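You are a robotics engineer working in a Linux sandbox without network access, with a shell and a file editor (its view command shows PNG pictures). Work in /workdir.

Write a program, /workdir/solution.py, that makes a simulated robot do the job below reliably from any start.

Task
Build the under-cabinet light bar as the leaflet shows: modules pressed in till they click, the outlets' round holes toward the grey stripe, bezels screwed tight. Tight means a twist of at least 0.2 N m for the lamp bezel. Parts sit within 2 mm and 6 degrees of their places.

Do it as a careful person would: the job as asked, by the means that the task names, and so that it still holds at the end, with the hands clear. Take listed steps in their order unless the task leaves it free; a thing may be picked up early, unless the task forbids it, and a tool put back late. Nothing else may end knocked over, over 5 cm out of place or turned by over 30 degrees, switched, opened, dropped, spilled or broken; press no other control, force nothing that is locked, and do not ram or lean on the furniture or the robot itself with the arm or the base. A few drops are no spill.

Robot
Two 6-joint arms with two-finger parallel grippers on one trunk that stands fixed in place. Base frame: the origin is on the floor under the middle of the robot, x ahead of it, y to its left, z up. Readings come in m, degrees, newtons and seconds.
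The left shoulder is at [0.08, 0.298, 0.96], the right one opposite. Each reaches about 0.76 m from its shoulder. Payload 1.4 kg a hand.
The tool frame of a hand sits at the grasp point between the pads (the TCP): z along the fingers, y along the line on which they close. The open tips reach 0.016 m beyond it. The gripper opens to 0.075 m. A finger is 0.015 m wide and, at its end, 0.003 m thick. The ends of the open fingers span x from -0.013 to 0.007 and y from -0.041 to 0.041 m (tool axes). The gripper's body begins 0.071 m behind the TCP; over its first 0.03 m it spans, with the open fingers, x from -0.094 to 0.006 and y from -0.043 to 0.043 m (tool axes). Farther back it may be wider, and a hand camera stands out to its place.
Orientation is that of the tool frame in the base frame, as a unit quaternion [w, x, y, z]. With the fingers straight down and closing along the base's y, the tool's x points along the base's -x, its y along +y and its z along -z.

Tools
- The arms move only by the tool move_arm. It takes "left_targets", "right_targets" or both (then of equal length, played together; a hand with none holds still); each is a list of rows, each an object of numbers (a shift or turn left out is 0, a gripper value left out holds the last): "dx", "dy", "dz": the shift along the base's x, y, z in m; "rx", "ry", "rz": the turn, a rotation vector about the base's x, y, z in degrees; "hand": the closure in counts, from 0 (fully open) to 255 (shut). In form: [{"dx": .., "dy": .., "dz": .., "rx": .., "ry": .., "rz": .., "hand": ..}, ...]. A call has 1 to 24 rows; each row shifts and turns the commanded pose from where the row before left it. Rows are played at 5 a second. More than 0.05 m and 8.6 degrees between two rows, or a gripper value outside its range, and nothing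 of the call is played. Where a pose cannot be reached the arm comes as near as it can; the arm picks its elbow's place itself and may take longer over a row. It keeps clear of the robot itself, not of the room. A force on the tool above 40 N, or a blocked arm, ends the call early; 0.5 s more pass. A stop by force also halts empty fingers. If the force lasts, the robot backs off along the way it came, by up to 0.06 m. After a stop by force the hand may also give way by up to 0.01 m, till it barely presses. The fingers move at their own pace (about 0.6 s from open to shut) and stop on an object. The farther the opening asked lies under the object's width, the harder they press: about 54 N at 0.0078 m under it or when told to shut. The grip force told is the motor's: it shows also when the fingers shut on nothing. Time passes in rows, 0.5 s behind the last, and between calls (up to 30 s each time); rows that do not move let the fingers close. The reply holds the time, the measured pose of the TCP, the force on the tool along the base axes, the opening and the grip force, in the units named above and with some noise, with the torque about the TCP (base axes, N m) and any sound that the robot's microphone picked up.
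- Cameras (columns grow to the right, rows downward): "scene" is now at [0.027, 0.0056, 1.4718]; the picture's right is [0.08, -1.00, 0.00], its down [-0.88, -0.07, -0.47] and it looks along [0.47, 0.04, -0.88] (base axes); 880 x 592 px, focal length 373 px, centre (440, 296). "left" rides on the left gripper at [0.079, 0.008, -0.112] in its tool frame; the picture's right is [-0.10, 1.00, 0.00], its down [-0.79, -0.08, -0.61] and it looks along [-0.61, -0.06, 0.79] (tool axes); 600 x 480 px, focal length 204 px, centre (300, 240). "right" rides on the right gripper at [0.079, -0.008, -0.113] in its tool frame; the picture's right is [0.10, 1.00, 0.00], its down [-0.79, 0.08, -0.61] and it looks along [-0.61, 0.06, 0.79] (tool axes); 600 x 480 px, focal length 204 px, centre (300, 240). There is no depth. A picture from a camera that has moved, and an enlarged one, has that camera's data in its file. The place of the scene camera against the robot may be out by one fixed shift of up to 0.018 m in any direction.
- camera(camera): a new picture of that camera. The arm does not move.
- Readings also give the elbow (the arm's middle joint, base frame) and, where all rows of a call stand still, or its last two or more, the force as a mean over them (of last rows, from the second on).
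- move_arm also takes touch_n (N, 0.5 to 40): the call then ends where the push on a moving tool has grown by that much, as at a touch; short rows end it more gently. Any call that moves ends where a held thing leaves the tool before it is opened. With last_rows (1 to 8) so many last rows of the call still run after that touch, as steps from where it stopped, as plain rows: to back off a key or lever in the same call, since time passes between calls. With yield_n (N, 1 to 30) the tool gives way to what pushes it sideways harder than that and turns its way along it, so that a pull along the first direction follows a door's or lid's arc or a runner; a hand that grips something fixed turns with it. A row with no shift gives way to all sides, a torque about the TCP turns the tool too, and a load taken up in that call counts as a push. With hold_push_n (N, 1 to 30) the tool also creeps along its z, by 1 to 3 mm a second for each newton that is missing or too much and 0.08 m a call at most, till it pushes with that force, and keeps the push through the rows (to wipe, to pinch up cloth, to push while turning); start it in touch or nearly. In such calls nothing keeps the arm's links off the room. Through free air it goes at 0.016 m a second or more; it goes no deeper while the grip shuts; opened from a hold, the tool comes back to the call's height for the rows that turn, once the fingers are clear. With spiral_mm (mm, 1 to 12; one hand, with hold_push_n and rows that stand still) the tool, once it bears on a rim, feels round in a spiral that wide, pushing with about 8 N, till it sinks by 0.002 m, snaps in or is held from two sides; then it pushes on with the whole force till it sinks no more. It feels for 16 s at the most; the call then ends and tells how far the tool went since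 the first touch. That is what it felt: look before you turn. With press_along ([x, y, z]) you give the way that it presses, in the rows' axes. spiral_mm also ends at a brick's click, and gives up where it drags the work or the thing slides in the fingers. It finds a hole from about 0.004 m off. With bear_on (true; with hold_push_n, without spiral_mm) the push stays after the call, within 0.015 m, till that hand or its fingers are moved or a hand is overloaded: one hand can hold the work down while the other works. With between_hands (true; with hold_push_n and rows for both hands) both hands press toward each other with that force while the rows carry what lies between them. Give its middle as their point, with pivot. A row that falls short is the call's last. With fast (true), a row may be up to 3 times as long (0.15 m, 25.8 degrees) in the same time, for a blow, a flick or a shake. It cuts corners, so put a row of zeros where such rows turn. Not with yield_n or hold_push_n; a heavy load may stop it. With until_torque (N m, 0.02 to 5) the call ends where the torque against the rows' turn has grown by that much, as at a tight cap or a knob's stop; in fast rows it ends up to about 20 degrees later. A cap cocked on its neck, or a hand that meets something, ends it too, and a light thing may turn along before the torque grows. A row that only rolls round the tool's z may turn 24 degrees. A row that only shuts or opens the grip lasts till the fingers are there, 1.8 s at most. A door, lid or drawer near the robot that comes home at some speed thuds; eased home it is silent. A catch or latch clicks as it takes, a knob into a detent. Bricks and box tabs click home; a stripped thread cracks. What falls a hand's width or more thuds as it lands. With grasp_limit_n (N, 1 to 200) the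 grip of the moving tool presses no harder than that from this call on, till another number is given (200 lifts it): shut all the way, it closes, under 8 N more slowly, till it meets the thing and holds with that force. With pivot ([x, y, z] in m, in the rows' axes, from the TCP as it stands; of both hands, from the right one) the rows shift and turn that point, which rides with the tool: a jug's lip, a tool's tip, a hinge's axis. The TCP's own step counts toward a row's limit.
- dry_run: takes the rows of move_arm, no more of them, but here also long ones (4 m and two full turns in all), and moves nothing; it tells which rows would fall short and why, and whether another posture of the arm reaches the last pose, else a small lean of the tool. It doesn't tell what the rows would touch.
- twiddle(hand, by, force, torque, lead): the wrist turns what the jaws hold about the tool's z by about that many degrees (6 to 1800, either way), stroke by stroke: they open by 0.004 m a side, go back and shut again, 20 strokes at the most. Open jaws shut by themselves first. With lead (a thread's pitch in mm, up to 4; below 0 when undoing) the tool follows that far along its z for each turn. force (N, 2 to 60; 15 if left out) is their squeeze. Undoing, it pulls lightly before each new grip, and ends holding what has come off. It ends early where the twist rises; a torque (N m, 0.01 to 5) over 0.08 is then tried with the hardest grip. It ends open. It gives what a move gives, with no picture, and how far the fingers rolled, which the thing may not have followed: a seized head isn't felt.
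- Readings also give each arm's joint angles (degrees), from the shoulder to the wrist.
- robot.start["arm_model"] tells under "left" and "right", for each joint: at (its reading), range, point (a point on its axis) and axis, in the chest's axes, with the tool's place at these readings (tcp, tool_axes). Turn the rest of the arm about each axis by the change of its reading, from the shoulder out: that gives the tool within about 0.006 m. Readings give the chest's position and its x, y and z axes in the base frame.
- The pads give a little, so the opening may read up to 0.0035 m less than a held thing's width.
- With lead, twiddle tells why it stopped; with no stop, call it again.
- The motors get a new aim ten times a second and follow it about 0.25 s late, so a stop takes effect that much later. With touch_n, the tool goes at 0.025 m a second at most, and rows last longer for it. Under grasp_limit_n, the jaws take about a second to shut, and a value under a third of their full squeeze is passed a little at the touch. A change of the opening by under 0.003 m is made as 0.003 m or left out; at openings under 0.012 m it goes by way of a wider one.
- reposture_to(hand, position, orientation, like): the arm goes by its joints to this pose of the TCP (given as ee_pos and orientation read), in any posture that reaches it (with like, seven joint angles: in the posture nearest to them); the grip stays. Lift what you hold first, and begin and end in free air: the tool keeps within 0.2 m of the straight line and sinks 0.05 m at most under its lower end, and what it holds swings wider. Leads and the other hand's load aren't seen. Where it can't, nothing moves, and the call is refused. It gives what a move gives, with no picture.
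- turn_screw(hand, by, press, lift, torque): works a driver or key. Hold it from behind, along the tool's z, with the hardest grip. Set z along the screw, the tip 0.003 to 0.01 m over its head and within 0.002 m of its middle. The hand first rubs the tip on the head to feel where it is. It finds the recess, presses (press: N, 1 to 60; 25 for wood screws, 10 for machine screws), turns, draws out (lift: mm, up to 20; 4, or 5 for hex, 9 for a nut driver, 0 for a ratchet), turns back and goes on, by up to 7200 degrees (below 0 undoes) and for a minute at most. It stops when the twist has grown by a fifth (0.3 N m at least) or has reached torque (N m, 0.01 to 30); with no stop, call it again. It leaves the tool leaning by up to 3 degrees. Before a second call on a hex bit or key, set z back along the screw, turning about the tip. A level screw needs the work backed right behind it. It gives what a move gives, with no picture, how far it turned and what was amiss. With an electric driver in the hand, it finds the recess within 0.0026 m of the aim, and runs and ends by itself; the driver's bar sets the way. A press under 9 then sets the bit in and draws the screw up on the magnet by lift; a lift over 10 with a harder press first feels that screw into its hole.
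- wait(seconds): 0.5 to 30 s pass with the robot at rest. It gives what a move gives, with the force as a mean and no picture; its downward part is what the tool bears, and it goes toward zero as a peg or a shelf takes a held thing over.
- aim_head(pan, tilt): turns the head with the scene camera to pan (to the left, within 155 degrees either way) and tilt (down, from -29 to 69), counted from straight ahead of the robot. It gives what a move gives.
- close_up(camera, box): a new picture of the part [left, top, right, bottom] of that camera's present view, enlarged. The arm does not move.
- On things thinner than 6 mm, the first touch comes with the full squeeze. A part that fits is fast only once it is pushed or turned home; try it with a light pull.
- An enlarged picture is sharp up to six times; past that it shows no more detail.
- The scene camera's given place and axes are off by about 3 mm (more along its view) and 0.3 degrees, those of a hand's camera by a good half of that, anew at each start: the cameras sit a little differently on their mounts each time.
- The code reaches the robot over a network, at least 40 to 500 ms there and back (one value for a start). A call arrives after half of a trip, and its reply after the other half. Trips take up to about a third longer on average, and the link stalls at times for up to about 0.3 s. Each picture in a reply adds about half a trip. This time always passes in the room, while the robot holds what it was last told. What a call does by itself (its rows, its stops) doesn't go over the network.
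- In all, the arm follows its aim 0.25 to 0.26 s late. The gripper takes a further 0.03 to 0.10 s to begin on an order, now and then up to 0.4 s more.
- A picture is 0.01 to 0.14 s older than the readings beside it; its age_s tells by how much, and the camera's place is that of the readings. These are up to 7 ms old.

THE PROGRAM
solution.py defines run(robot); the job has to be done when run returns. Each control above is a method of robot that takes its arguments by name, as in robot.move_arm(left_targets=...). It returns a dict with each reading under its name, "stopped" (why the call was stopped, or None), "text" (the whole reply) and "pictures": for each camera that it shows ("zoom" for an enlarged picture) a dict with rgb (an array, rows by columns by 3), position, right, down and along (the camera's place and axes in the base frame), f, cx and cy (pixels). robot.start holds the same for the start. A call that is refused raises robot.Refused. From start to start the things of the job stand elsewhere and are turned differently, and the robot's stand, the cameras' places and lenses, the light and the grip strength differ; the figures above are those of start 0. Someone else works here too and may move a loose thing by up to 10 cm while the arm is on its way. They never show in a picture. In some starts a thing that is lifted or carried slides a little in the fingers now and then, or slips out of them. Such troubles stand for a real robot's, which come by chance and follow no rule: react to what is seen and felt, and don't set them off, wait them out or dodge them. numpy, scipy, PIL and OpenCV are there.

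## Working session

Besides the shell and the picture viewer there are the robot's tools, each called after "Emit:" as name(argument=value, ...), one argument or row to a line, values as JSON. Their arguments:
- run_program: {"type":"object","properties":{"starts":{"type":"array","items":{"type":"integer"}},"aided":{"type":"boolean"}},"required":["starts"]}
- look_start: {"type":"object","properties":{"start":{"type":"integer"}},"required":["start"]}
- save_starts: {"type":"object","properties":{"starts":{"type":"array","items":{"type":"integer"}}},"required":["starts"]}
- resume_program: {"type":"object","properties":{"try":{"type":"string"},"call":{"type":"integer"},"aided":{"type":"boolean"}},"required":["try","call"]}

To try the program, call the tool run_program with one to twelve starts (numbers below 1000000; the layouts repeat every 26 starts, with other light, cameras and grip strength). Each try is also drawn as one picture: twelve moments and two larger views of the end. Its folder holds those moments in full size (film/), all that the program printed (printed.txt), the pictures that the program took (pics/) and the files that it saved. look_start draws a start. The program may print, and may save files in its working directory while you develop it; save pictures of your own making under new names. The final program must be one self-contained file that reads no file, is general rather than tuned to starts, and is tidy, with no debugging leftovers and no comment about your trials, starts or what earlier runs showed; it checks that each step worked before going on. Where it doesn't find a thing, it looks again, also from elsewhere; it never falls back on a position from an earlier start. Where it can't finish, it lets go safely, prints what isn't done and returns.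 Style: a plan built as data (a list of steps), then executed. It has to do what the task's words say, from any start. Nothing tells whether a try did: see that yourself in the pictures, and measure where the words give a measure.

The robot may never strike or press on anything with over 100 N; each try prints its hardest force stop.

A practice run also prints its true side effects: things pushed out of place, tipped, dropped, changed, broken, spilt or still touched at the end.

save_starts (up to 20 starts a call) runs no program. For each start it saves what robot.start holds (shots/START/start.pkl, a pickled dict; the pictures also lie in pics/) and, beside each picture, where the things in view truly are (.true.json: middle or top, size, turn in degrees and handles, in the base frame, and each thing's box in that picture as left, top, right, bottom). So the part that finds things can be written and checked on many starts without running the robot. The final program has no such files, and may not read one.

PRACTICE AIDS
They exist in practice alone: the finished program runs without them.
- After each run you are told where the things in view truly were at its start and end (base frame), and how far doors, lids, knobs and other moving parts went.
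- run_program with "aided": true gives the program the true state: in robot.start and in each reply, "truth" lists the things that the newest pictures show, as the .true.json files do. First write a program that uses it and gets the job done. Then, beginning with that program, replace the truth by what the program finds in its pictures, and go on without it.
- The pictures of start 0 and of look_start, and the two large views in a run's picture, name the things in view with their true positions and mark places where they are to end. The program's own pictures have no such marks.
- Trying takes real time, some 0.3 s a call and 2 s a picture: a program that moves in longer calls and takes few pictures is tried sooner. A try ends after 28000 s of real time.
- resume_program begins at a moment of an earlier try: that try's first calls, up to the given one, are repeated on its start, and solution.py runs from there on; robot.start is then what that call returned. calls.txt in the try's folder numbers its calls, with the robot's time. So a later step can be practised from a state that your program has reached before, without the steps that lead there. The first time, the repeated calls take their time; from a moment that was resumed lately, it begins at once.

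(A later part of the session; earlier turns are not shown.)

```bash
cd /workdir; cat src/a_*.py src/b_*.py
```

```text
"""Builds the under-cabinet light bar with two arms and three cameras."""
import collections
import copy
import functools
import itertools
import math
import re

import cv2
import numpy as np
from scipy import ndimage
from scipy.spatial import ConvexHull
from scipy.spatial.transform import Rotation

MM = 0.001
DEG = math.pi / 180
TABLE_Z = 0.74
BAR_Z = 0.773
SIDES = ("left", "right")


# ---------------------------------------------------------------- poses

def turn(axis, angle):
    """Rotation by an angle in degrees about x (0), y (1) or z (2)."""
    c, s = math.cos(angle * DEG), math.sin(angle * DEG)
    if axis == 0:
        return np.array([[1, 0, 0], [0, c, -s], [0, s, c]])
    if axis == 1:
        return np.array([[c, 0, s], [0, 1, 0], [-s, 0, c]])
    return np.array([[c, -s, 0], [s, c, 0], [0, 0, 1]])


def rot(vector):
    x, y, z = vector
    angle = math.sqrt(x * x + y * y + z * z) + 1e-30
    k = np.array([[0, -z, y], [z, 0, -x], [-y, x, 0]]) / angle
    return np.eye(3) + math.sin(angle) * k + (1 - math.cos(angle)) * k @ k


def rotvec(matrix):
    v = 0.5 * np.array([matrix[2, 1] - matrix[1, 2], matrix[0, 2] - matrix[2, 0], matrix[1, 0] - matrix[0, 1]])
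    sine, cosine = math.sqrt(v @ v), (np.trace(matrix) - 1) / 2
    if cosine < -0.9:
        return Rotation.from_matrix(matrix).as_rotvec()
    return v * math.atan2(sine, cosine) / (sine + 1e-30)


def frame(position=(0, 0, 0), rotation=None):
    pose = np.eye(4)
    pose[:3, 3] = position
    if rotation is not None:
        pose[:3, :3] = rotation
    return pose


def upright(x, y, z, yaw=0.0):
    return frame((x, y, z), turn(2, yaw))


def inverse(pose):
    return frame(-pose[:3, :3].T @ pose[:3, 3], pose[:3, :3].T)


def shifted(pose, shift):
    return frame(pose[:3, 3] + shift, pose[:3, :3])


def raised(pose, height):
    return shifted(pose, (0, 0, height))


def apply(pose, points):
    return np.asarray(points) @ pose[:3, :3].T + pose[:3, 3]


def yaw_of(pose):
    return math.atan2(pose[1, 0] - pose[0, 1], pose[0, 0] + pose[1, 1]) / DEG


def heading_of(direction):
    return math.atan2(direction[1], direction[0]) / DEG


def lean_of(pose):
    return math.acos(min(1.0, max(-1.0, pose[2, 2]))) / DEG


def wrap(angle, period=360):
    return (angle + period / 2) % period - period / 2


def apart(a, b):
    """Distance and angle between two poses."""
    return norm(b[:3, 3] - a[:3, 3]), norm(rotvec(b[:3, :3] @ a[:3, :3].T)) / DEG


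def norm(vector):
    return float(np.linalg.norm(vector))


def unit(vectors):
    return vectors / (np.linalg.norm(vectors, axis=-1, keepdims=True) + 1e-12)


def attitude(heading, tilt, bank=0.0):
    """Fingers down, leaning toward the heading by tilt; bank lifts one end of the closing line."""
    return turn(2, heading) @ turn(0, bank) @ turn(1, -tilt) @ np.diag([-1.0, 1.0, -1.0])


# ---------------------------------------------------------------- kinematics

ARM_BASE = {"left": np.array([0.06, 0.3, 0.96]), "right": np.array([0.06, -0.3, 0.96])}
SHOULDER, UPPER_ARM, FOREARM, WRIST = 0.02, 0.264, 0.2522, 0.074
HAND = np.array([0.044, 0.0, 0.1663])
JOINT_LOW = np.array([-120, -80, 0, -72, -86, -116])
JOINT_HIGH = np.array([120, 114, 155, 99, 86, 116])


def forward(side, q):
    """Tool pose for swing, shoulder, elbow, wrist pitch, wrist yaw and roll in degrees."""
    a, b, c = q[1] * DEG, (q[1] + q[2]) * DEG, (q[1] + q[2] + q[3]) * DEG
    out = SHOULDER + UPPER_ARM * math.sin(a) + FOREARM * math.sin(b) + WRIST * math.sin(c)
    up = UPPER_ARM * math.cos(a) + FOREARM * math.cos(b) + WRIST * math.cos(c)
    swing = turn(2, q[0])
    rotation = swing @ turn(1, c / DEG) @ turn(0, q[4]) @ turn(2, q[5])
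    return frame(ARM_BASE[side] + swing @ (out, 0, up) + rotation @ HAND, rotation)


def solve(side, rotations, positions, bend=0.0):
    """Joint angles and spare reach for one or many tool poses; the elbow keeps at least this bend."""
    w = positions - rotations @ HAND - ARM_BASE[side]
    swing = np.arctan2(w[..., 1], w[..., 0])
    cs, sn = np.cos(swing)[..., None], np.sin(swing)[..., None]
    ahead = cs * rotations[..., 0, :] + sn * rotations[..., 1, :]
    across = cs * rotations[..., 1, :] - sn * rotations[..., 0, :]
    pitch = np.arctan2(ahead[..., 2], rotations[..., 2, 2]) % (2 * np.pi)
    out = np.hypot(w[..., 0], w[..., 1]) - SHOULDER - WRIST * np.sin(pitch)
    up = w[..., 2] - WRIST * np.cos(pitch)
    span = np.hypot(out, up)
    cosine = (span ** 2 - UPPER_ARM ** 2 - FOREARM ** 2) / (2 * UPPER_ARM * FOREARM)
    elbow = np.arccos(np.clip(cosine, -1, math.cos(bend * DEG)))
    shoulder = np.arctan2(out, up) - np.arctan2(FOREARM * np.sin(elbow), UPPER_ARM + FOREARM * np.cos(elbow))
    q = np.stack([swing, shoulder, elbow, pitch - shoulder - elbow, np.arcsin(np.clip(-across[..., 2], -1, 1)),
                  np.arctan2(across[..., 0], across[..., 1])], -1)
    return q / DEG, UPPER_ARM + FOREARM - span


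def joints(side, pose, bend=0.0):
    return solve(side, pose[:3, :3], pose[:3, 3], bend)[0]


def outward(side, pose):
    """The level direction from an arm's base to a place."""
    return unit((pose[:3, 3] - ARM_BASE[side]) * (1, 1, 0))


def jacobian(side, q, point):
    """Shift of a point of the tool (m) and the tool's turn, for a radian of each joint."""
    pose = forward(side, q)
    columns = []
    for nudge in 0.01 * np.eye(6):
        moved = forward(side, q + nudge)
        columns.append(np.r_[apply(moved, point) - apply(pose, point), rotvec(moved[:3, :3] @ pose[:3, :3].T)])
    return np.array(columns).T / (0.01 * DEG)
# ---------------------------------------------------------------- shapes (given in mm)

class Shape:
    """Edges for matching against pictures and convex solids for hiding them.

    The origin is the middle of the underside. Polarity +1 means brighter on the left of an
    edge's direction as seen from the camera, -1 darker, 0 not known.
    """

    def __init__(self):
        self.samples = np.zeros((0, 12))
        self.cones = []
        self.solids = []
        self.openings = []
        self.hulls = []
        self.rest = np.eye(4)

    @property
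    def corners(self):
        return np.vstack(self.hulls)

    @property
    def middle(self):
        return (self.corners.min(0) + self.corners.max(0)) / 2

    def _add(self, points, tangents, polarity, out=(0, 0, 0), fillet=0.0, weight=1.0):
        block = np.zeros((len(points), 12))
        block[:, :3], block[:, 3:6], block[:, 6:9] = points * MM, tangents, out
        block[:, 9:] = polarity, fillet * MM, weight
        self.samples = np.vstack([self.samples, block])

    def line(self, a, b, polarity=0, step=1.5, trim=1.0, **more):
        a, b = np.array(a, float), np.array(b, float)
        length = norm(b - a)
        along = np.linspace(trim, length - trim, max(2, int(length / step)))
        self._add(a + along[:, None] * unit(b - a), unit(b - a), polarity, **more)

    def rectangle(self, x, y, z, half_x, half_y, polarity=0, rise=1, **more):
        corners = [(x - half_x, y - half_y, z), (x + half_x, y - half_y, z),
                   (x + half_x, y + half_y, z), (x - half_x, y + half_y, z)]
        for k, side in enumerate([(0, -1), (1, 0), (0, 1), (-1, 0)]):
            self.line(corners[k], corners[(k + 1) % 4], polarity, out=unit(np.array([*side, rise])), **more)

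    def circle(self, radius, z, polarity=0, y=0.0, rise=1, **more):
        angles = np.linspace(0, 2 * np.pi, int(radius * 3.5) + 8, endpoint=False)
        radial = np.c_[np.cos(angles), np.sin(angles), 0 * angles]
        self._add(radial * radius + (0, y, z), np.cross((0, 0, 1), radial), polarity,
                  out=unit(radial + (0, 0, rise)), **more)

    def solid(self, corners):
        corners = np.array(corners, float) * MM
        self.solids.append(np.unique(ConvexHull(corners).equations.round(7), axis=0))
        self.hulls.append(corners)

    def joined(self, other, place, marked=False):
        """This shape with another one fixed to it, whose edges count only if they are marked."""
        whole, own, added = Shape(), self.samples, other.samples[marked & (other.samples[:, 11] >= 1)][::2]
        if other.cones:
            own = own[other.depth(apply(inverse(place), own[:, :3])) < -1.2 * MM]
        added[:, :3], added[:, 11] = apply(place, added[:, :3]), 1
        added[:, 3:9] = (added[:, 3:9].reshape(-1, 2, 3) @ place[:3, :3].T).reshape(-1, 6)
        whole.samples = np.vstack([own, added])
        whole.solids, whole.hulls = list(self.solids), list(self.hulls)
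        for corners in other.hulls:
            whole.solid(apply(place, corners) / MM)
        whole.samples = whole.samples[whole.depth(whole.samples[:, :3]) < 1.2 * MM]
        return whole

    def depth(self, points):
        """How deep points lie within the solids; below 0 outside."""
        return np.max([-(points @ planes[:, :3].T + planes[:, 3]).max(-1) for planes in self.solids], 0)

    def box(self, x, y, z):
        self.solid(list(itertools.product(x, y, z)))

    def block(self, half_x, half_y, low, high, fillet=0.0, top=1.0, bottom=1.0):
        """A box with its edges; top and bottom weigh the level ones."""
        self.box((-half_x, half_x), (-half_y, half_y), (low, high))
        trim = 1.0 + fillet
        if top:
            self.rectangle(0, 0, high, half_x, half_y, fillet=fillet, trim=trim, weight=top)
        if bottom:
            self.rectangle(0, 0, low, half_x, half_y, rise=-1, fillet=fillet, trim=trim, weight=bottom)
        for i, j in itertools.product((-1, 1), repeat=2):
            self.line((i * half_x, j * half_y, low), (i * half_x, j * half_y, high),
                      out=unit(np.array([i, j, 0])), fillet=fillet, trim=trim)

    def cone(self, low_radius, low, high_radius, high, y=0.0, outline=True):
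        angles = np.arange(24) * np.pi / 12
        self.solid([(r * math.cos(a), y + r * math.sin(a), z)
                    for r, z in ((low_radius, low), (high_radius, high)) for a in angles])
        if outline:
            self.cones.append(np.array([low_radius, low, high_radius, high]) * MM)

    def edges(self, eye):
        """Points, directions, polarities and weights of the edges that show from a point."""
        s = self.samples
        points, tangents, out, fillet = s[:, :3], s[:, 3:6], s[:, 6:9], s[:, 10:11]
        grazing = unit(np.cross(tangents, points - eye))
        facing = (grazing * out).sum(1, keepdims=True)
        outline = abs(facing) > math.sqrt(0.5)
        points = points + fillet * (np.where(outline, grazing * np.sign(facing), out) - math.sqrt(2) * out)
        found = [np.c_[points, tangents, s[:, 9], s[:, 11] * np.where(outline | (fillet < 1 * MM), 1, 0.15)[:, 0]]]
        for low_radius, low, high_radius, high in self.cones:
            slope = (high_radius - low_radius) / (high - low)
            cosine = (low_radius + slope * (eye[2] - low)) / (math.hypot(eye[0], eye[1]) + 1e-9)
            for sign in (-1, 1) if abs(cosine) < 0.95 else ():
                angle = math.atan2(eye[1], eye[0]) + sign * math.acos(cosine)
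                radial = np.array([math.cos(angle), math.sin(angle), 0])
                a, b = radial * low_radius + (0, 0, low), radial * high_radius + (0, 0, high)
                steps = np.linspace(0.12, 0.88, max(2, int((high - low) / (1.5 * MM))))[:, None]
                found.append(np.c_[a + steps * (b - a), 0 * steps + unit(b - a), 0 * steps, 0 * steps + 1])
        found = np.vstack(found)
        points = found[:, :3]
        within, shut_in = np.zeros((2, len(points)), bool)
        for radius, z in np.reshape(self.openings, (-1, 2)) * MM:
            below = (np.hypot(points[:, 0], points[:, 1]) < radius + 1e-4) & (points[:, 2] < z - 1e-4)
            below &= points[:, 2] > 1e-4
            way_out = points + (eye - points) * (z - points[:, 2:]) / np.maximum(eye[2] - points[:, 2:], 1e-6)
            within |= below
            shut_in |= below & (np.hypot(way_out[:, 0], way_out[:, 1]) > radius - 0.5 * MM)
        return found[~np.where(within, shut_in, self.hides(points, eye, -0.75 * MM))]

    def hides(self, points, eye, margin):
        hidden = np.zeros(len(points), bool)
        for planes in self.solids:
            height = points @ planes[:, :3].T + planes[:, 3] - margin
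            climb = (eye - points) @ planes[:, :3].T
            cross = -height / np.where(abs(climb) < 1e-12, 1e-12, climb)
            enter = np.where(climb <= -1e-12, cross, 0).max(1).clip(0)
            hidden |= enter < np.where(climb > -1e-12, cross, 1).min(1).clip(None, 1)
        return hidden


class Fallen(Shape):
    """A part as it lies after a fall: the origin is under the pinch, x points to the side that comes up next."""

    def __init__(self, own, up, next_up, pinch):
        super().__init__()
        across = unit(np.cross(up, next_up))
        axes = unit(np.array([np.cross(across, up), across, up]))
        rest = frame(-axes @ pinch * MM, axes)
        self.own, self.rest = own, raised(rest, -apply(rest, own.corners)[:, 2].min())
        self.pinch = max(apply(self.rest, np.array(pinch) * MM)[2], 12 * MM)
        for corners in own.hulls:
            self.solid(apply(self.rest, corners) / MM)

    def edges(self, eye):
        edges = self.own.edges(apply(inverse(self.rest), eye))
        edges[:, :3], edges[:, 3:6] = apply(self.rest, edges[:, :3]), edges[:, 3:6] @ self.rest[:3, :3].T
        return edges


SOCKETS = (172, 0, -172)
POCKETS = (110, 62, -62, -110)
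BAR_END = 215


def bar_shape():
    """The housing; its origin is the middle of its top."""
    shape = Shape()
    shape.box((-40, 40), (-BAR_END, BAR_END), (-32, 0))
    shape.rectangle(0, 0, 0, 40, BAR_END, 1, step=2.5)
    for y in POCKETS:
        shape.rectangle(0, y, 0, 17.5, 14.5, -1)
    for y in SOCKETS:
        shape.circle(20, 5.8, -1, y=y)
        shape.cone(24, 0, 23.5, 5.8, y=y, outline=False)
    return shape


def module_shape(kind):
    shape = Shape()
    shape.block(17.2, 14.2, 1.4, 21.2, top=0)
    shape.block(21.05, 17.5, 21.2, 32.05, fillet=1.5)
    if kind == "switch":
        shape.box((-13, 13), (-8.9, 8.9), (32, 35))
        shape.rectangle(0, 0, 35, 13, 8.9, weight=0.3)
    if kind == "usb":
        for x in (-6.8, 6.8):
            shape.rectangle(x, 0, 32.05, 2.4, 6.85, weight=0.2)
    return shape


def cover_shape():
    """The slot opens toward -y."""
    shape = Shape()
    shape.block(40.05, 7.75, 0.2, 29.9, fillet=0.65, bottom=0)
    shape.line((-40, 7.75, 0.2), (40, 7.75, 0.2))
    for x in (-1, 1):
        shape.line((40 * x, -7.75, 0.2), (40 * x, 7.75, 0.2))
        shape.line((40 * x, -7.75, 0.2), (12.75 * x, -7.75, 0.2))
    shape.samples[abs(shape.samples[:, 4]) > 0.5, 11] = 3
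    return shape


def lamp_shape():
    shape = Shape()
    shape.cone(19.4, 0, 19.4, 15.6)
    shape.cone(8.5, 15.6, 7.2, 20.6)
    shape.circle(19.4, 15.6)
    shape.circle(19.4, 0.5, weight=0.5)
    shape.circle(19.4, 11.6, weight=0.3)
    shape.circle(19.4, 8.35, weight=0.3)
    shape.circle(8.5, 15.6, weight=0.3)
    shape.circle(7.2, 20.6, weight=0.5)
    return shape


def reflector_shape():
    shape = Shape()
    shape.cone(19.25, 0, 19.25, 10.9)
    shape.circle(19.25, 10.9)
    shape.circle(19.25, 0.8, weight=0.3)
    shape.circle(16.3, 10.9)
    shape.circle(16.3, 6.4, weight=0.7)
    shape.circle(9.1, 3.4)
    shape.circle(9.1, 0.8, weight=0.5)
    shape.openings = [(16.3, 10.9), (9.1, 3.4)]
    return shape


def lens_shape():
    shape = Shape()
    shape.cone(19.3, 4, 19.3, 10.05)
    shape.circle(19.3, 10.05)
    shape.circle(19.3, 4)
    return shape


def bezel_shape():
    shape = Shape()
    shape.cone(28, 0, 28.7, 30)
    shape.cone(28.5, 30, 28, 37.3, outline=False)
    shape.circle(26.3, 39)
    shape.circle(15.8, 39, -1)
    shape.circle(28, 0.1, weight=0.5)
    return shape


def stacks_shape():
    """The space to keep out of, round the loosely stacked lamp parts."""
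    shape = Shape()
    for y in SOCKETS:
        shape.cone(38, 0, 38, 48, y=y)
    return shape


def leaflet_shape():
    """A board that leans back from its foot."""
    shape = Shape()
    shape.line((0, -207, 0), (0, 207, 0))
    for y in (-207, 207):
        shape.line((0, y, 0), (38, y, 60), step=1)
    for x in range(0, 160, 4):
        shape.box((x - 2, 200), (-209, 209), (0, 1.65 * x + 9))
    return shape


def hand_shape(gap):
    """Fingers and gripper body in the tool frame."""
    shape = Shape()
    half = gap / MM / 2
    for side in (-1, 1):
        tip = [(x, side * (half + y), 15.5) for x in (-6, 7.2) for y in (0.3, 2.8)]
        knee = [(x, side * (half + y), -12) for x in (-26, 7.6) for y in (0.3, 8)]
        root = [(x, side * (half + y), -60) for x in (-60, 8.5) for y in (2, 29)]
        shape.solid(tip + knee)
        shape.solid(knee + root)
    shape.box((-94, 9), (-70, 70), (-101, -68))
    return shape


BAR, STACKS, LEAFLET = bar_shape(), stacks_shape(), leaflet_shape()
SHAPES = {"outlet": module_shape("outlet"), "usb": module_shape("usb"), "switch": module_shape("switch"),
          "cover": cover_shape(), "lamp": lamp_shape(), "reflector": reflector_shape(), "lens": lens_shape(),
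          "bezel": bezel_shape()}
MODULES = ("outlet", "usb", "switch")
ROUND = ("lamp", "reflector", "lens", "bezel")
LOOSE = ("reflector", "lens")
MARKED = ("cover", "usb", "switch", "bezel")


def cut_slot(shape):
    shape.solids, shape.hulls = [], []
    shape.box((-40, 40), (1.6, 7.75), (0.2, 29.9))
    shape.box((-40, 40), (-7.75, 7.75), (24.6, 29.9))
    shape.line((-12.9, -7.75, 24.6), (12.9, -7.75, 24.6))
    for side in (-1, 1):
        shape.box((20.9 * side, 40 * side), (-7.75, 7.75), (0.2, 29.9))
        shape.box((12.9 * side, 40 * side), (-7.75, -3.8), (0.2, 29.9))
        rim = [(x * side, y, 0.2) for x, y in ((12.9, -7.75), (12.9, -3.8), (20.9, -3.8), (20.9, 1.6), (0, 1.6))]
        for a, b in zip([(12.9 * side, -7.75, 24.6), *rim], rim):
            shape.line(a, b, step=0.8, trim=0.7)


def whole_shape(kind):
    """A part's shape with what tells its underside from its top."""
    shape = copy.deepcopy(SHAPES[kind])
    shape.samples[:, 11] = np.minimum(shape.samples[:, 11], 1)
    if kind == "cover":
        cut_slot(shape)
    if kind in MODULES:
        shape.block(15.8, 12.7, 0, 1.4, top=0, bottom=0.3)
    if kind == "lens":
        shape.cone(15.9, 0, 15.9, 4)
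        shape.cone(19.3, 10.05, 4, 12, outline=False)
    if kind == "bezel":
        shape.cone(28, 37.3, 26.3, 39, outline=False)
    for radius in {"lamp": (3.4,), "reflector": (10.1, 19.3), "lens": (15.9,), "bezel": (25.3, 28.1)}.get(kind, ()):
        shape.circle(radius, 0, rise=-1, weight=0.5)
    return shape


WHOLE = {kind: whole_shape(kind) for kind in SHAPES}

# A fallen part is turned by an angle, and so tips into the next way to lie, till it is upright.
Fall = collections.namedtuple("Fall", "kind then angle")
FALLS = {}


def add_fall(kind, way, up, pinch, then=None, angle=78):
    form, then = f"{kind} {way}", f"{kind} {then}" if then else kind
    FALLS[form], SHAPES[form] = Fall(kind, then, angle), Fallen(WHOLE[kind], up, SHAPES[then].rest[2, :3], pinch)


def add_falls():
    for kind in MODULES:
        add_fall(kind, "on its side", (0, 0.988, 0.156), (0, 0, 21))
        add_fall(kind, "on end", (0.985, 0, 0.174), (0, 0, 21))
        add_fall(kind, "upside down", (0, 0, -1), (0, 0, 19), "on its side")
    for kind, low, high in (("lamp", 4, 14), ("reflector", 0, 13), ("lens", 0, 13), ("bezel", 18, 24)):
        add_fall(kind, "on its side", (1, 0, 0), (0, 0, high))
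        add_fall(kind, "upside down", (0, 0, -1), (0, 0, low), "on its side", 90 if kind in LOOSE else 84)
    add_fall("lamp", "leaning", (0.375, 0, -0.927), (0, 0, 4), "on its side", 66)
    add_fall("cover", "on end", (1, 0, 0), (24, 0, 17), angle=80)
    add_fall("cover", "on its other end", (-1, 0, 0), (-24, 0, 17), angle=80)
    for way, up in (("on its back", (0, -1, 0)), ("on its face", (0, 1, 0)), ("upside down", (0, 0, -1))):
        add_fall("cover", way, up, (24, 0, 15), "on end", 90)


add_falls()


def height_of(form):
    return SHAPES[form].corners[:, 2].max()


def assembled(steps):
    """The housing with these steps' parts in their seats."""
    shape = BAR
    for step in steps:
        shape = shape.joined(SHAPES[step.kind], step.seat, step.kind in MARKED)
    return shape
```

```bash
cd /workdir; cat src/c_*.py src/d_*.py
```

```text
# ---------------------------------------------------------------- pictures

View = collections.namedtuple("View", "camera hand")


class Picture:
    """One camera picture with the camera's place as the robot reads it."""

    def __init__(self, camera, data):
        self.camera = camera
        self.rgb = np.asarray(data["rgb"])
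        self.f, self.centre = float(data["f"]), np.array([data["cx"], data["cy"]], float)
        u, _, vt = np.linalg.svd(np.array([data["right"], data["down"], data["along"]], float).T)
        self.read = frame(data["position"], u @ vt)
        self.image = cv2.GaussianBlur(self.rgb.astype(np.float32), (0, 0), 0.8)
        self.size = np.array(self.rgb.shape[1::-1])
        self.hand = None
        self._field = None

    def project(self, points):
        return self.centre + self.f * points[..., :2] / np.maximum(points[..., 2:], 1e-3)

    def inside(self, points, border=3):
        uv = self.project(points)
        return (points[..., 2] > 0.03) & ((uv > border) & (uv < self.size - border)).all(-1)

    def sample(self, uv, image=None):
        maps = (uv - 0.5).astype(np.float32).reshape(-1, uv.shape[-2], 2)
        values = cv2.remap(self.image if image is None else image, maps, None, cv2.INTER_LINEAR,
                           borderMode=cv2.BORDER_REPLICATE)
        return values.reshape(*uv.shape[:-1], -1)

    def normals(self, points, tangents):
        along = unit(self.project(points + 1e-4 * tangents) - self.project(points))
        return np.c_[along[:, 1], -along[:, 0]]

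    def field(self):
        """Edge direction (as a doubled angle) and brightness slope, both scaled to at most one."""
        if self._field is None:
            self._field = edge_field(self.image)
        return self._field

    def masked(self, mask):
        """This picture with no edges where the mask is 0."""
        other = copy.copy(self)
        other._field = self.field() * mask[..., None]
        return other

    def trace(self, points, normals, polarity, reach):
        """Pixel offsets along the normals to the likeliest edges, and those edges' strength."""
        steps = np.arange(-math.ceil(reach) - 2, math.ceil(reach) + 2.1, 0.5)
        lines = self.project(points)[:, None] + steps[:, None] * normals[:, None]
        across = normals[:, None, ::-1] * (1, -1)
        profile = sum(self.sample(lines + k * across) for k in (-1.2, 0, 1.2)) / 3
        slope = profile[:, 3:] - profile[:, :-3]
        size = np.sqrt((slope ** 2).mean(2))
        size = np.where(slope.sum(2) * polarity[:, None] < 0, 0.1 * size, size)
        steps = steps[:-3] + 0.75
        strength = size / (size + 3 + 0.03 * profile[:, 1:-2].mean(2))
        peak = (size[:, 1:-1] >= size[:, :-2]) & (size[:, 1:-1] > size[:, 2:])
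        score = peak * (strength ** 2 * size ** 0.25 * np.exp(-0.5 * (steps / reach) ** 2))[:, 1:-1]
        rows, best = np.arange(len(points)), score.argmax(1) + 1
        a, b, c = size[rows, best - 1], size[rows, best], size[rows, best + 1]
        offset = steps[best] + 0.25 * np.clip((a - c) / np.minimum(a - 2 * b + c, -1e-6), -1, 1)
        brighter = slope[rows, best].mean(1) / (profile[rows, best + 1].mean(1) + 10)
        return offset + 0.45 * np.tanh(2 * brighter), strength[rows, best] * peak[rows, best - 1]


def edge_field(image, blur=1.0):
    image = cv2.GaussianBlur(image, (0, 0), 0.7)
    gx, gy = cv2.Sobel(image, cv2.CV_32F, 1, 0) / 8, cv2.Sobel(image, cv2.CV_32F, 0, 1) / 8
    xx, yy, xy = (gx * gx).mean(2), (gy * gy).mean(2), (gx * gy).mean(2)
    power = xx + yy + (1.5 + 0.02 * image.mean(2)) ** 2
    field = np.dstack([(xx - yy) / power, 2 * xy / power, gx.mean(2) / np.sqrt(power), gy.mean(2) / np.sqrt(power)])
    return cv2.GaussianBlur(field, (0, 0), blur)


def edge_code(normals, polarity):
    """What edge_field holds on an ideal edge."""
    x, y, signed = normals[:, 0], normals[:, 1], abs(polarity)
    return np.c_[(x * x - y * y) * (1 - signed), 2 * x * y * (1 - signed), x * polarity, y * polarity]


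def visible_edges(picture, shape, pose, blockers=()):
    """A shape's edges in camera axes; pose and the blockers' poses are in camera axes too."""
    edges = shape.edges(inverse(pose)[:3, 3])
    edges[:, :3], edges[:, 3:6] = apply(pose, edges[:, :3]), edges[:, 3:6] @ pose[:3, :3].T
    edges = edges[picture.inside(edges[:, :3])]
    for other, place, margin in blockers:
        back = inverse(place)
        edges = edges[~other.hides(apply(back, edges[:, :3]), back[:3, 3], margin)]
    return edges


def shift_scores(picture, edges, shifts):
    """How well the edges lie on the picture's edges after each of the shifts (camera axes)."""
    edges = edges[::max(1, len(edges) // 150)]
    code = edge_code(picture.normals(edges[:, :3], edges[:, 3:6]), edges[:, 6]) * edges[:, 7:]
    points = edges[None, :, :3] + shifts[:, None]
    values = picture.sample(picture.project(points), picture.field()) * picture.inside(points)[..., None]
    return np.einsum("snk,nk->s", values, code) / edges[:, 7].sum()


def peaks(scores, count, width=3):
    """Indices of the highest local maxima of an array."""
    found = np.argwhere(scores == ndimage.maximum_filter(scores, width, mode="nearest"))
    return found[np.argsort(-scores[tuple(found.T)])[:count]]
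# ---------------------------------------------------------------- where things truly are

ARM_STATE = {"left": 0, "right": 21}
SCENE_STATE, BAR_STATE, PART_STATE = slice(42, 48), slice(48, 51), slice(51, 57)
BACKLASH = 0.13
JOINT_SCATTER = 0.17
REACHES = ((2, 1.2, 0.7, 0.5), (6, 4, 3, 2, 1.2, 0.7, 0.5))


def twist(values):
    return frame(values[:3] * MM, rot(values[3:] * DEG))


def fading(side):
    return slice(ARM_STATE[side] + 15, ARM_STATE[side] + 21)


class Tracker:
    """A Kalman filter over the arms' errors, the cameras' mounts, the bar and one part (mm, degrees).

    Each arm has six joint offsets, three sags, six mount errors and six offsets that fade as it moves.
    """

    def __init__(self):
        self.mounts = {}
        self.shape, self.holder, self.nominal = None, None, np.eye(4)
        self.built = BAR
        self.reset()

    def reset(self):
        arm_mean = np.r_[np.zeros(6), 0.4, 0.15, 2.0, np.zeros(12)]
        arm_spread = np.r_[[2.0] * 6, 0.4, 0.4, 1.5, [1.8] * 3, [0.17] * 3, [JOINT_SCATTER] * 6]
        self.state = np.r_[arm_mean, arm_mean, np.zeros(15)]
        self.cov = np.diag(np.r_[arm_spread, arm_spread, [10] * 3, [0.3] * 3, 30, 30, 5, np.zeros(6)] ** 2)

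    def offsets(self, side, q, lag, state=None):
        own = (self.state if state is None else state)[ARM_STATE[side]:]
        a, b, c = np.sin(np.cumsum(q[1:4]) * DEG)
        wrist = 0.12 * c
        elbow = wrist + 0.48 * b
        sag = np.r_[0, own[6:9] * (elbow + 0.77 * a, elbow, wrist), 0, 0]
        return own[:6] + sag + own[15:21] - BACKLASH * lag

    def tool(self, side, q, lag, state=None):
        return forward(side, q + self.offsets(side, q, lag, state))

    def camera(self, picture, state=None):
        state = self.state if state is None else state
        if picture.hand is None:
            return picture.read @ twist(state[SCENE_STATE])
        side, (q, lag, _) = picture.camera, picture.hand
        return self.tool(side, q, lag, state) @ self.mount(side, state)

    def mount(self, side, state):
        return self.mounts[side] @ twist(state[ARM_STATE[side] + 9:ARM_STATE[side] + 15])

    def bar(self, state=None):
        x, y, yaw = (self.state if state is None else state)[BAR_STATE]
        return upright(x * MM, y * MM, BAR_Z, yaw)

    def part(self, state=None):
        """The followed part's pose: in the frame of the hand or the bar that holds it, else in the base frame."""
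        return self.nominal @ twist((self.state if state is None else state)[PART_STATE])

    def follow(self, shape, pose, spread, holder=None):
        self.shape, self.holder, self.nominal = shape, holder, pose
        self.state[PART_STATE] = 0
        self.cov[PART_STATE], self.cov[:, PART_STATE] = 0, 0
        self.loosen(PART_STATE, spread)

    def twin(self):
        other = copy.copy(self)
        other.state, other.cov = self.state.copy(), self.cov.copy()
        return other

    def place_bar(self, pose, spread):
        self.state[BAR_STATE] = *pose[:2, 3] / MM, yaw_of(pose)
        self.cov[BAR_STATE], self.cov[:, BAR_STATE] = 0, 0
        self.loosen(BAR_STATE, spread)

    def forget(self):
        self.follow(None, np.eye(4), np.zeros(6))

    def loosen(self, where, spread):
        self.cov[where, where] += np.diag(np.array(spread, float) ** 2)

    def arm_moved(self, side, travel):
        keep = np.ones(len(self.state))
        where = fading(side)
        keep[where] = np.exp(-(travel + min(3, 10 * travel.max())) / 20)
        self.state *= keep
        self.cov *= np.outer(keep, keep)
        self.loosen(where, JOINT_SCATTER * np.sqrt(1 - keep[where] ** 2))

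    def seen(self, picture, what, state=None):
        """Pose of the bar, the part or the hand in the camera's axes."""
        state = self.state if state is None else state
        if what == "hand":
            return inverse(self.mount(picture.camera, state))
        if what == "part" and self.holder in SIDES:
            return inverse(self.mount(self.holder, state)) @ self.part(state)
        pose = inverse(self.camera(picture, state))
        if what == "bar" or self.holder == "bar":
            pose = pose @ self.bar(state)
        return pose if what == "bar" else pose @ self.part(state)

    def _slopes(self, picture, what):
        """How the pose in the camera's axes twists with each entry of the state."""
        back = inverse(self.seen(picture, what))
        slopes = np.zeros((6, len(self.state)))
        start = ARM_STATE.get(picture.camera)
        own = np.r_[SCENE_STATE] if start is None else np.arange(start, start + 21)
        for k in np.r_[own, BAR_STATE, PART_STATE]:
            state = self.state.copy()
            state[k] += 0.01
            change = self.seen(picture, what, state) @ back
            slopes[:, k] = np.r_[change[:3, 3], rotvec(change[:3, :3])] / 0.01
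        return slopes

    def edges(self, picture, what):
        bar, blockers = self.seen(picture, "bar"), []
        if picture.hand is not None:
            blockers.append((hand_shape(picture.hand[2]), self.seen(picture, "hand"), 1.2 * MM))
        if what == "part":
            blockers.append((self.built, bar, -0.5 * MM))
            return visible_edges(picture, self.shape, self.seen(picture, "part"), blockers)
        if self.shape is not None and self.holder in (None, "bar", picture.camera):
            blockers.append((self.shape, self.seen(picture, "part"), 1.5 * MM))
        return visible_edges(picture, self.built, bar, blockers)

    def _guesses(self, picture, what, span, rolls, count):
        """States for the best of a grid of shifts across the view, and of rolls about it."""
        edges = self.edges(picture, what)
        if len(edges) < 12:
            return []
        ray = unit(np.median(edges[:, :3], axis=0))
        middle = ray * np.median(np.linalg.norm(edges[:, :3], axis=1))
        a = unit(np.cross(ray, (0, 1, 0)))
        b = np.cross(ray, a)
        steps = np.linspace(-span, span, 2 * min(25, int(span * picture.f / middle[2] / 1.5) + 1) + 1)
        shifts = (steps[:, None, None] * a + steps[:, None] * b).reshape(-1, 3)
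        scores = []
        for roll in rolls:
            rolled, spin = edges.copy(), rot(ray * roll * DEG)
            rolled[:, :3], rolled[:, 3:6] = edges[:, :3] @ spin.T, edges[:, 3:6] @ spin.T
            scores.append(shift_scores(picture, rolled, shifts).reshape(len(steps), -1))
        rows = [np.r_[a, np.cross(middle, a)], np.r_[b, np.cross(middle, b)], np.r_[0, 0, 0, ray]]
        used = 3 if len(rolls) > 1 else 2
        slopes = np.array(rows[:used]) @ self._slopes(picture, what)
        noise = np.diag(np.array([0.1 * MM, 0.1 * MM, 0.5 * DEG])[:used] ** 2)
        gain = self.cov @ slopes.T @ np.linalg.inv(slopes @ self.cov @ slopes.T + noise)
        return [self.state + gain @ np.array([steps[i], steps[j], rolls[k] * DEG])[:used]
                for k, i, j in peaks(np.array(scores), count)]

    def _measure(self, picture, what, reach, slopes):
        edges = self.edges(picture, what)
        if len(edges) < 12:
            return None
        points = edges[:, :3]
        normals = picture.normals(points, edges[:, 3:6])
        scale = picture.f / points[:, 2]
        reach = max(1.2, reach * MM * float(np.median(scale)))
        offset, strength = picture.trace(points, normals, edges[:, 6], reach)
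        push = np.c_[normals, -(normals * points[:, :2]).sum(1) / points[:, 2]] * scale[:, None]
        noise = np.hypot(0.3, 0.1 * MM * scale)
        return (np.c_[push, np.cross(points, push)] @ slopes, offset, strength, edges[:, 7], noise, reach)

    def _refine(self, pictures, what, start, reaches):
        """Draws the state onto the pictures' edges. Returns the covariance and the share of edges found."""
        slopes, identity = None, np.eye(len(start))
        for reach in reaches:
            if slopes is None or reach > 1.5:
                slopes = [self._slopes(picture, what) for picture in pictures]
            found = [self._measure(picture, what, reach, slope) for picture, slope in zip(pictures, slopes)]
            found = [measured for measured in found if measured]
            step = np.zeros(len(start))
            for _ in range(4):
                normal, pull = 0 * identity, 0 * step
                for rows, offset, strength, weight, noise, pixels in found:
                    miss = (offset - rows @ step) / np.maximum(1.5 * noise, 0.4 * pixels)
                    weights = weight * strength ** 2 / (1 + miss ** 2) ** 2 / noise ** 2 / (1 + weight.sum() / 60)
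                    normal += rows.T @ (rows * weights[:, None])
                    pull += rows.T @ (weights * offset)
                cov = np.linalg.solve(identity + self.cov @ normal, self.cov)
                step = start - self.state + cov @ (pull - normal @ (start - self.state))
            self.state = self.state + step
        hits = sum(weight @ ((abs(offset - rows @ step) < 2.2 * noise) & (strength > 0.35))
                   for rows, offset, strength, weight, noise, _ in found)
        return (cov + cov.T) / 2, hits / (8 + sum(measured[3].sum() for measured in found))

    def _best_fit(self, pictures, what, span, rolls):
        start = self.state
        guesses = self._guesses(pictures[0], what, span * MM, rolls, 3) if span else []
        best = (0.0, start, self.cov)
        order = REACHES[::-1] if what == "bar" and len(rolls) > 1 else REACHES
        for reaches, guess in itertools.product(order, guesses[:1] + [start] + guesses[1:]):
            if best[0] > (0.75 if reaches is order[0] else 0.65):
                break
            self.state = guess
            cov, share = self._refine(pictures, what, start, reaches)
            if share > best[0]:
                best = (share, self.state, cov)
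        return best

    def fit(self, pictures, what, span=0, rolls=(0,), least=0.5):
        """Fits the bar or the part, first sought up to span (mm) from where it is expected.

        Returns the share of its edges that were found; under the least share nothing is changed.
        """
        share, state, cov = self.twin()._best_fit(pictures, what, span, rolls)
        if 0 < share < least and pictures[0].hand is not None:
            looser = self.twin()
            looser.loosen(fading(pictures[0].camera), [2 * JOINT_SCATTER] * 6)
            share, state, cov = looser._best_fit(pictures, what, span, rolls)
        if share >= least:
            self.state, self.cov = state, cov
        return share
```

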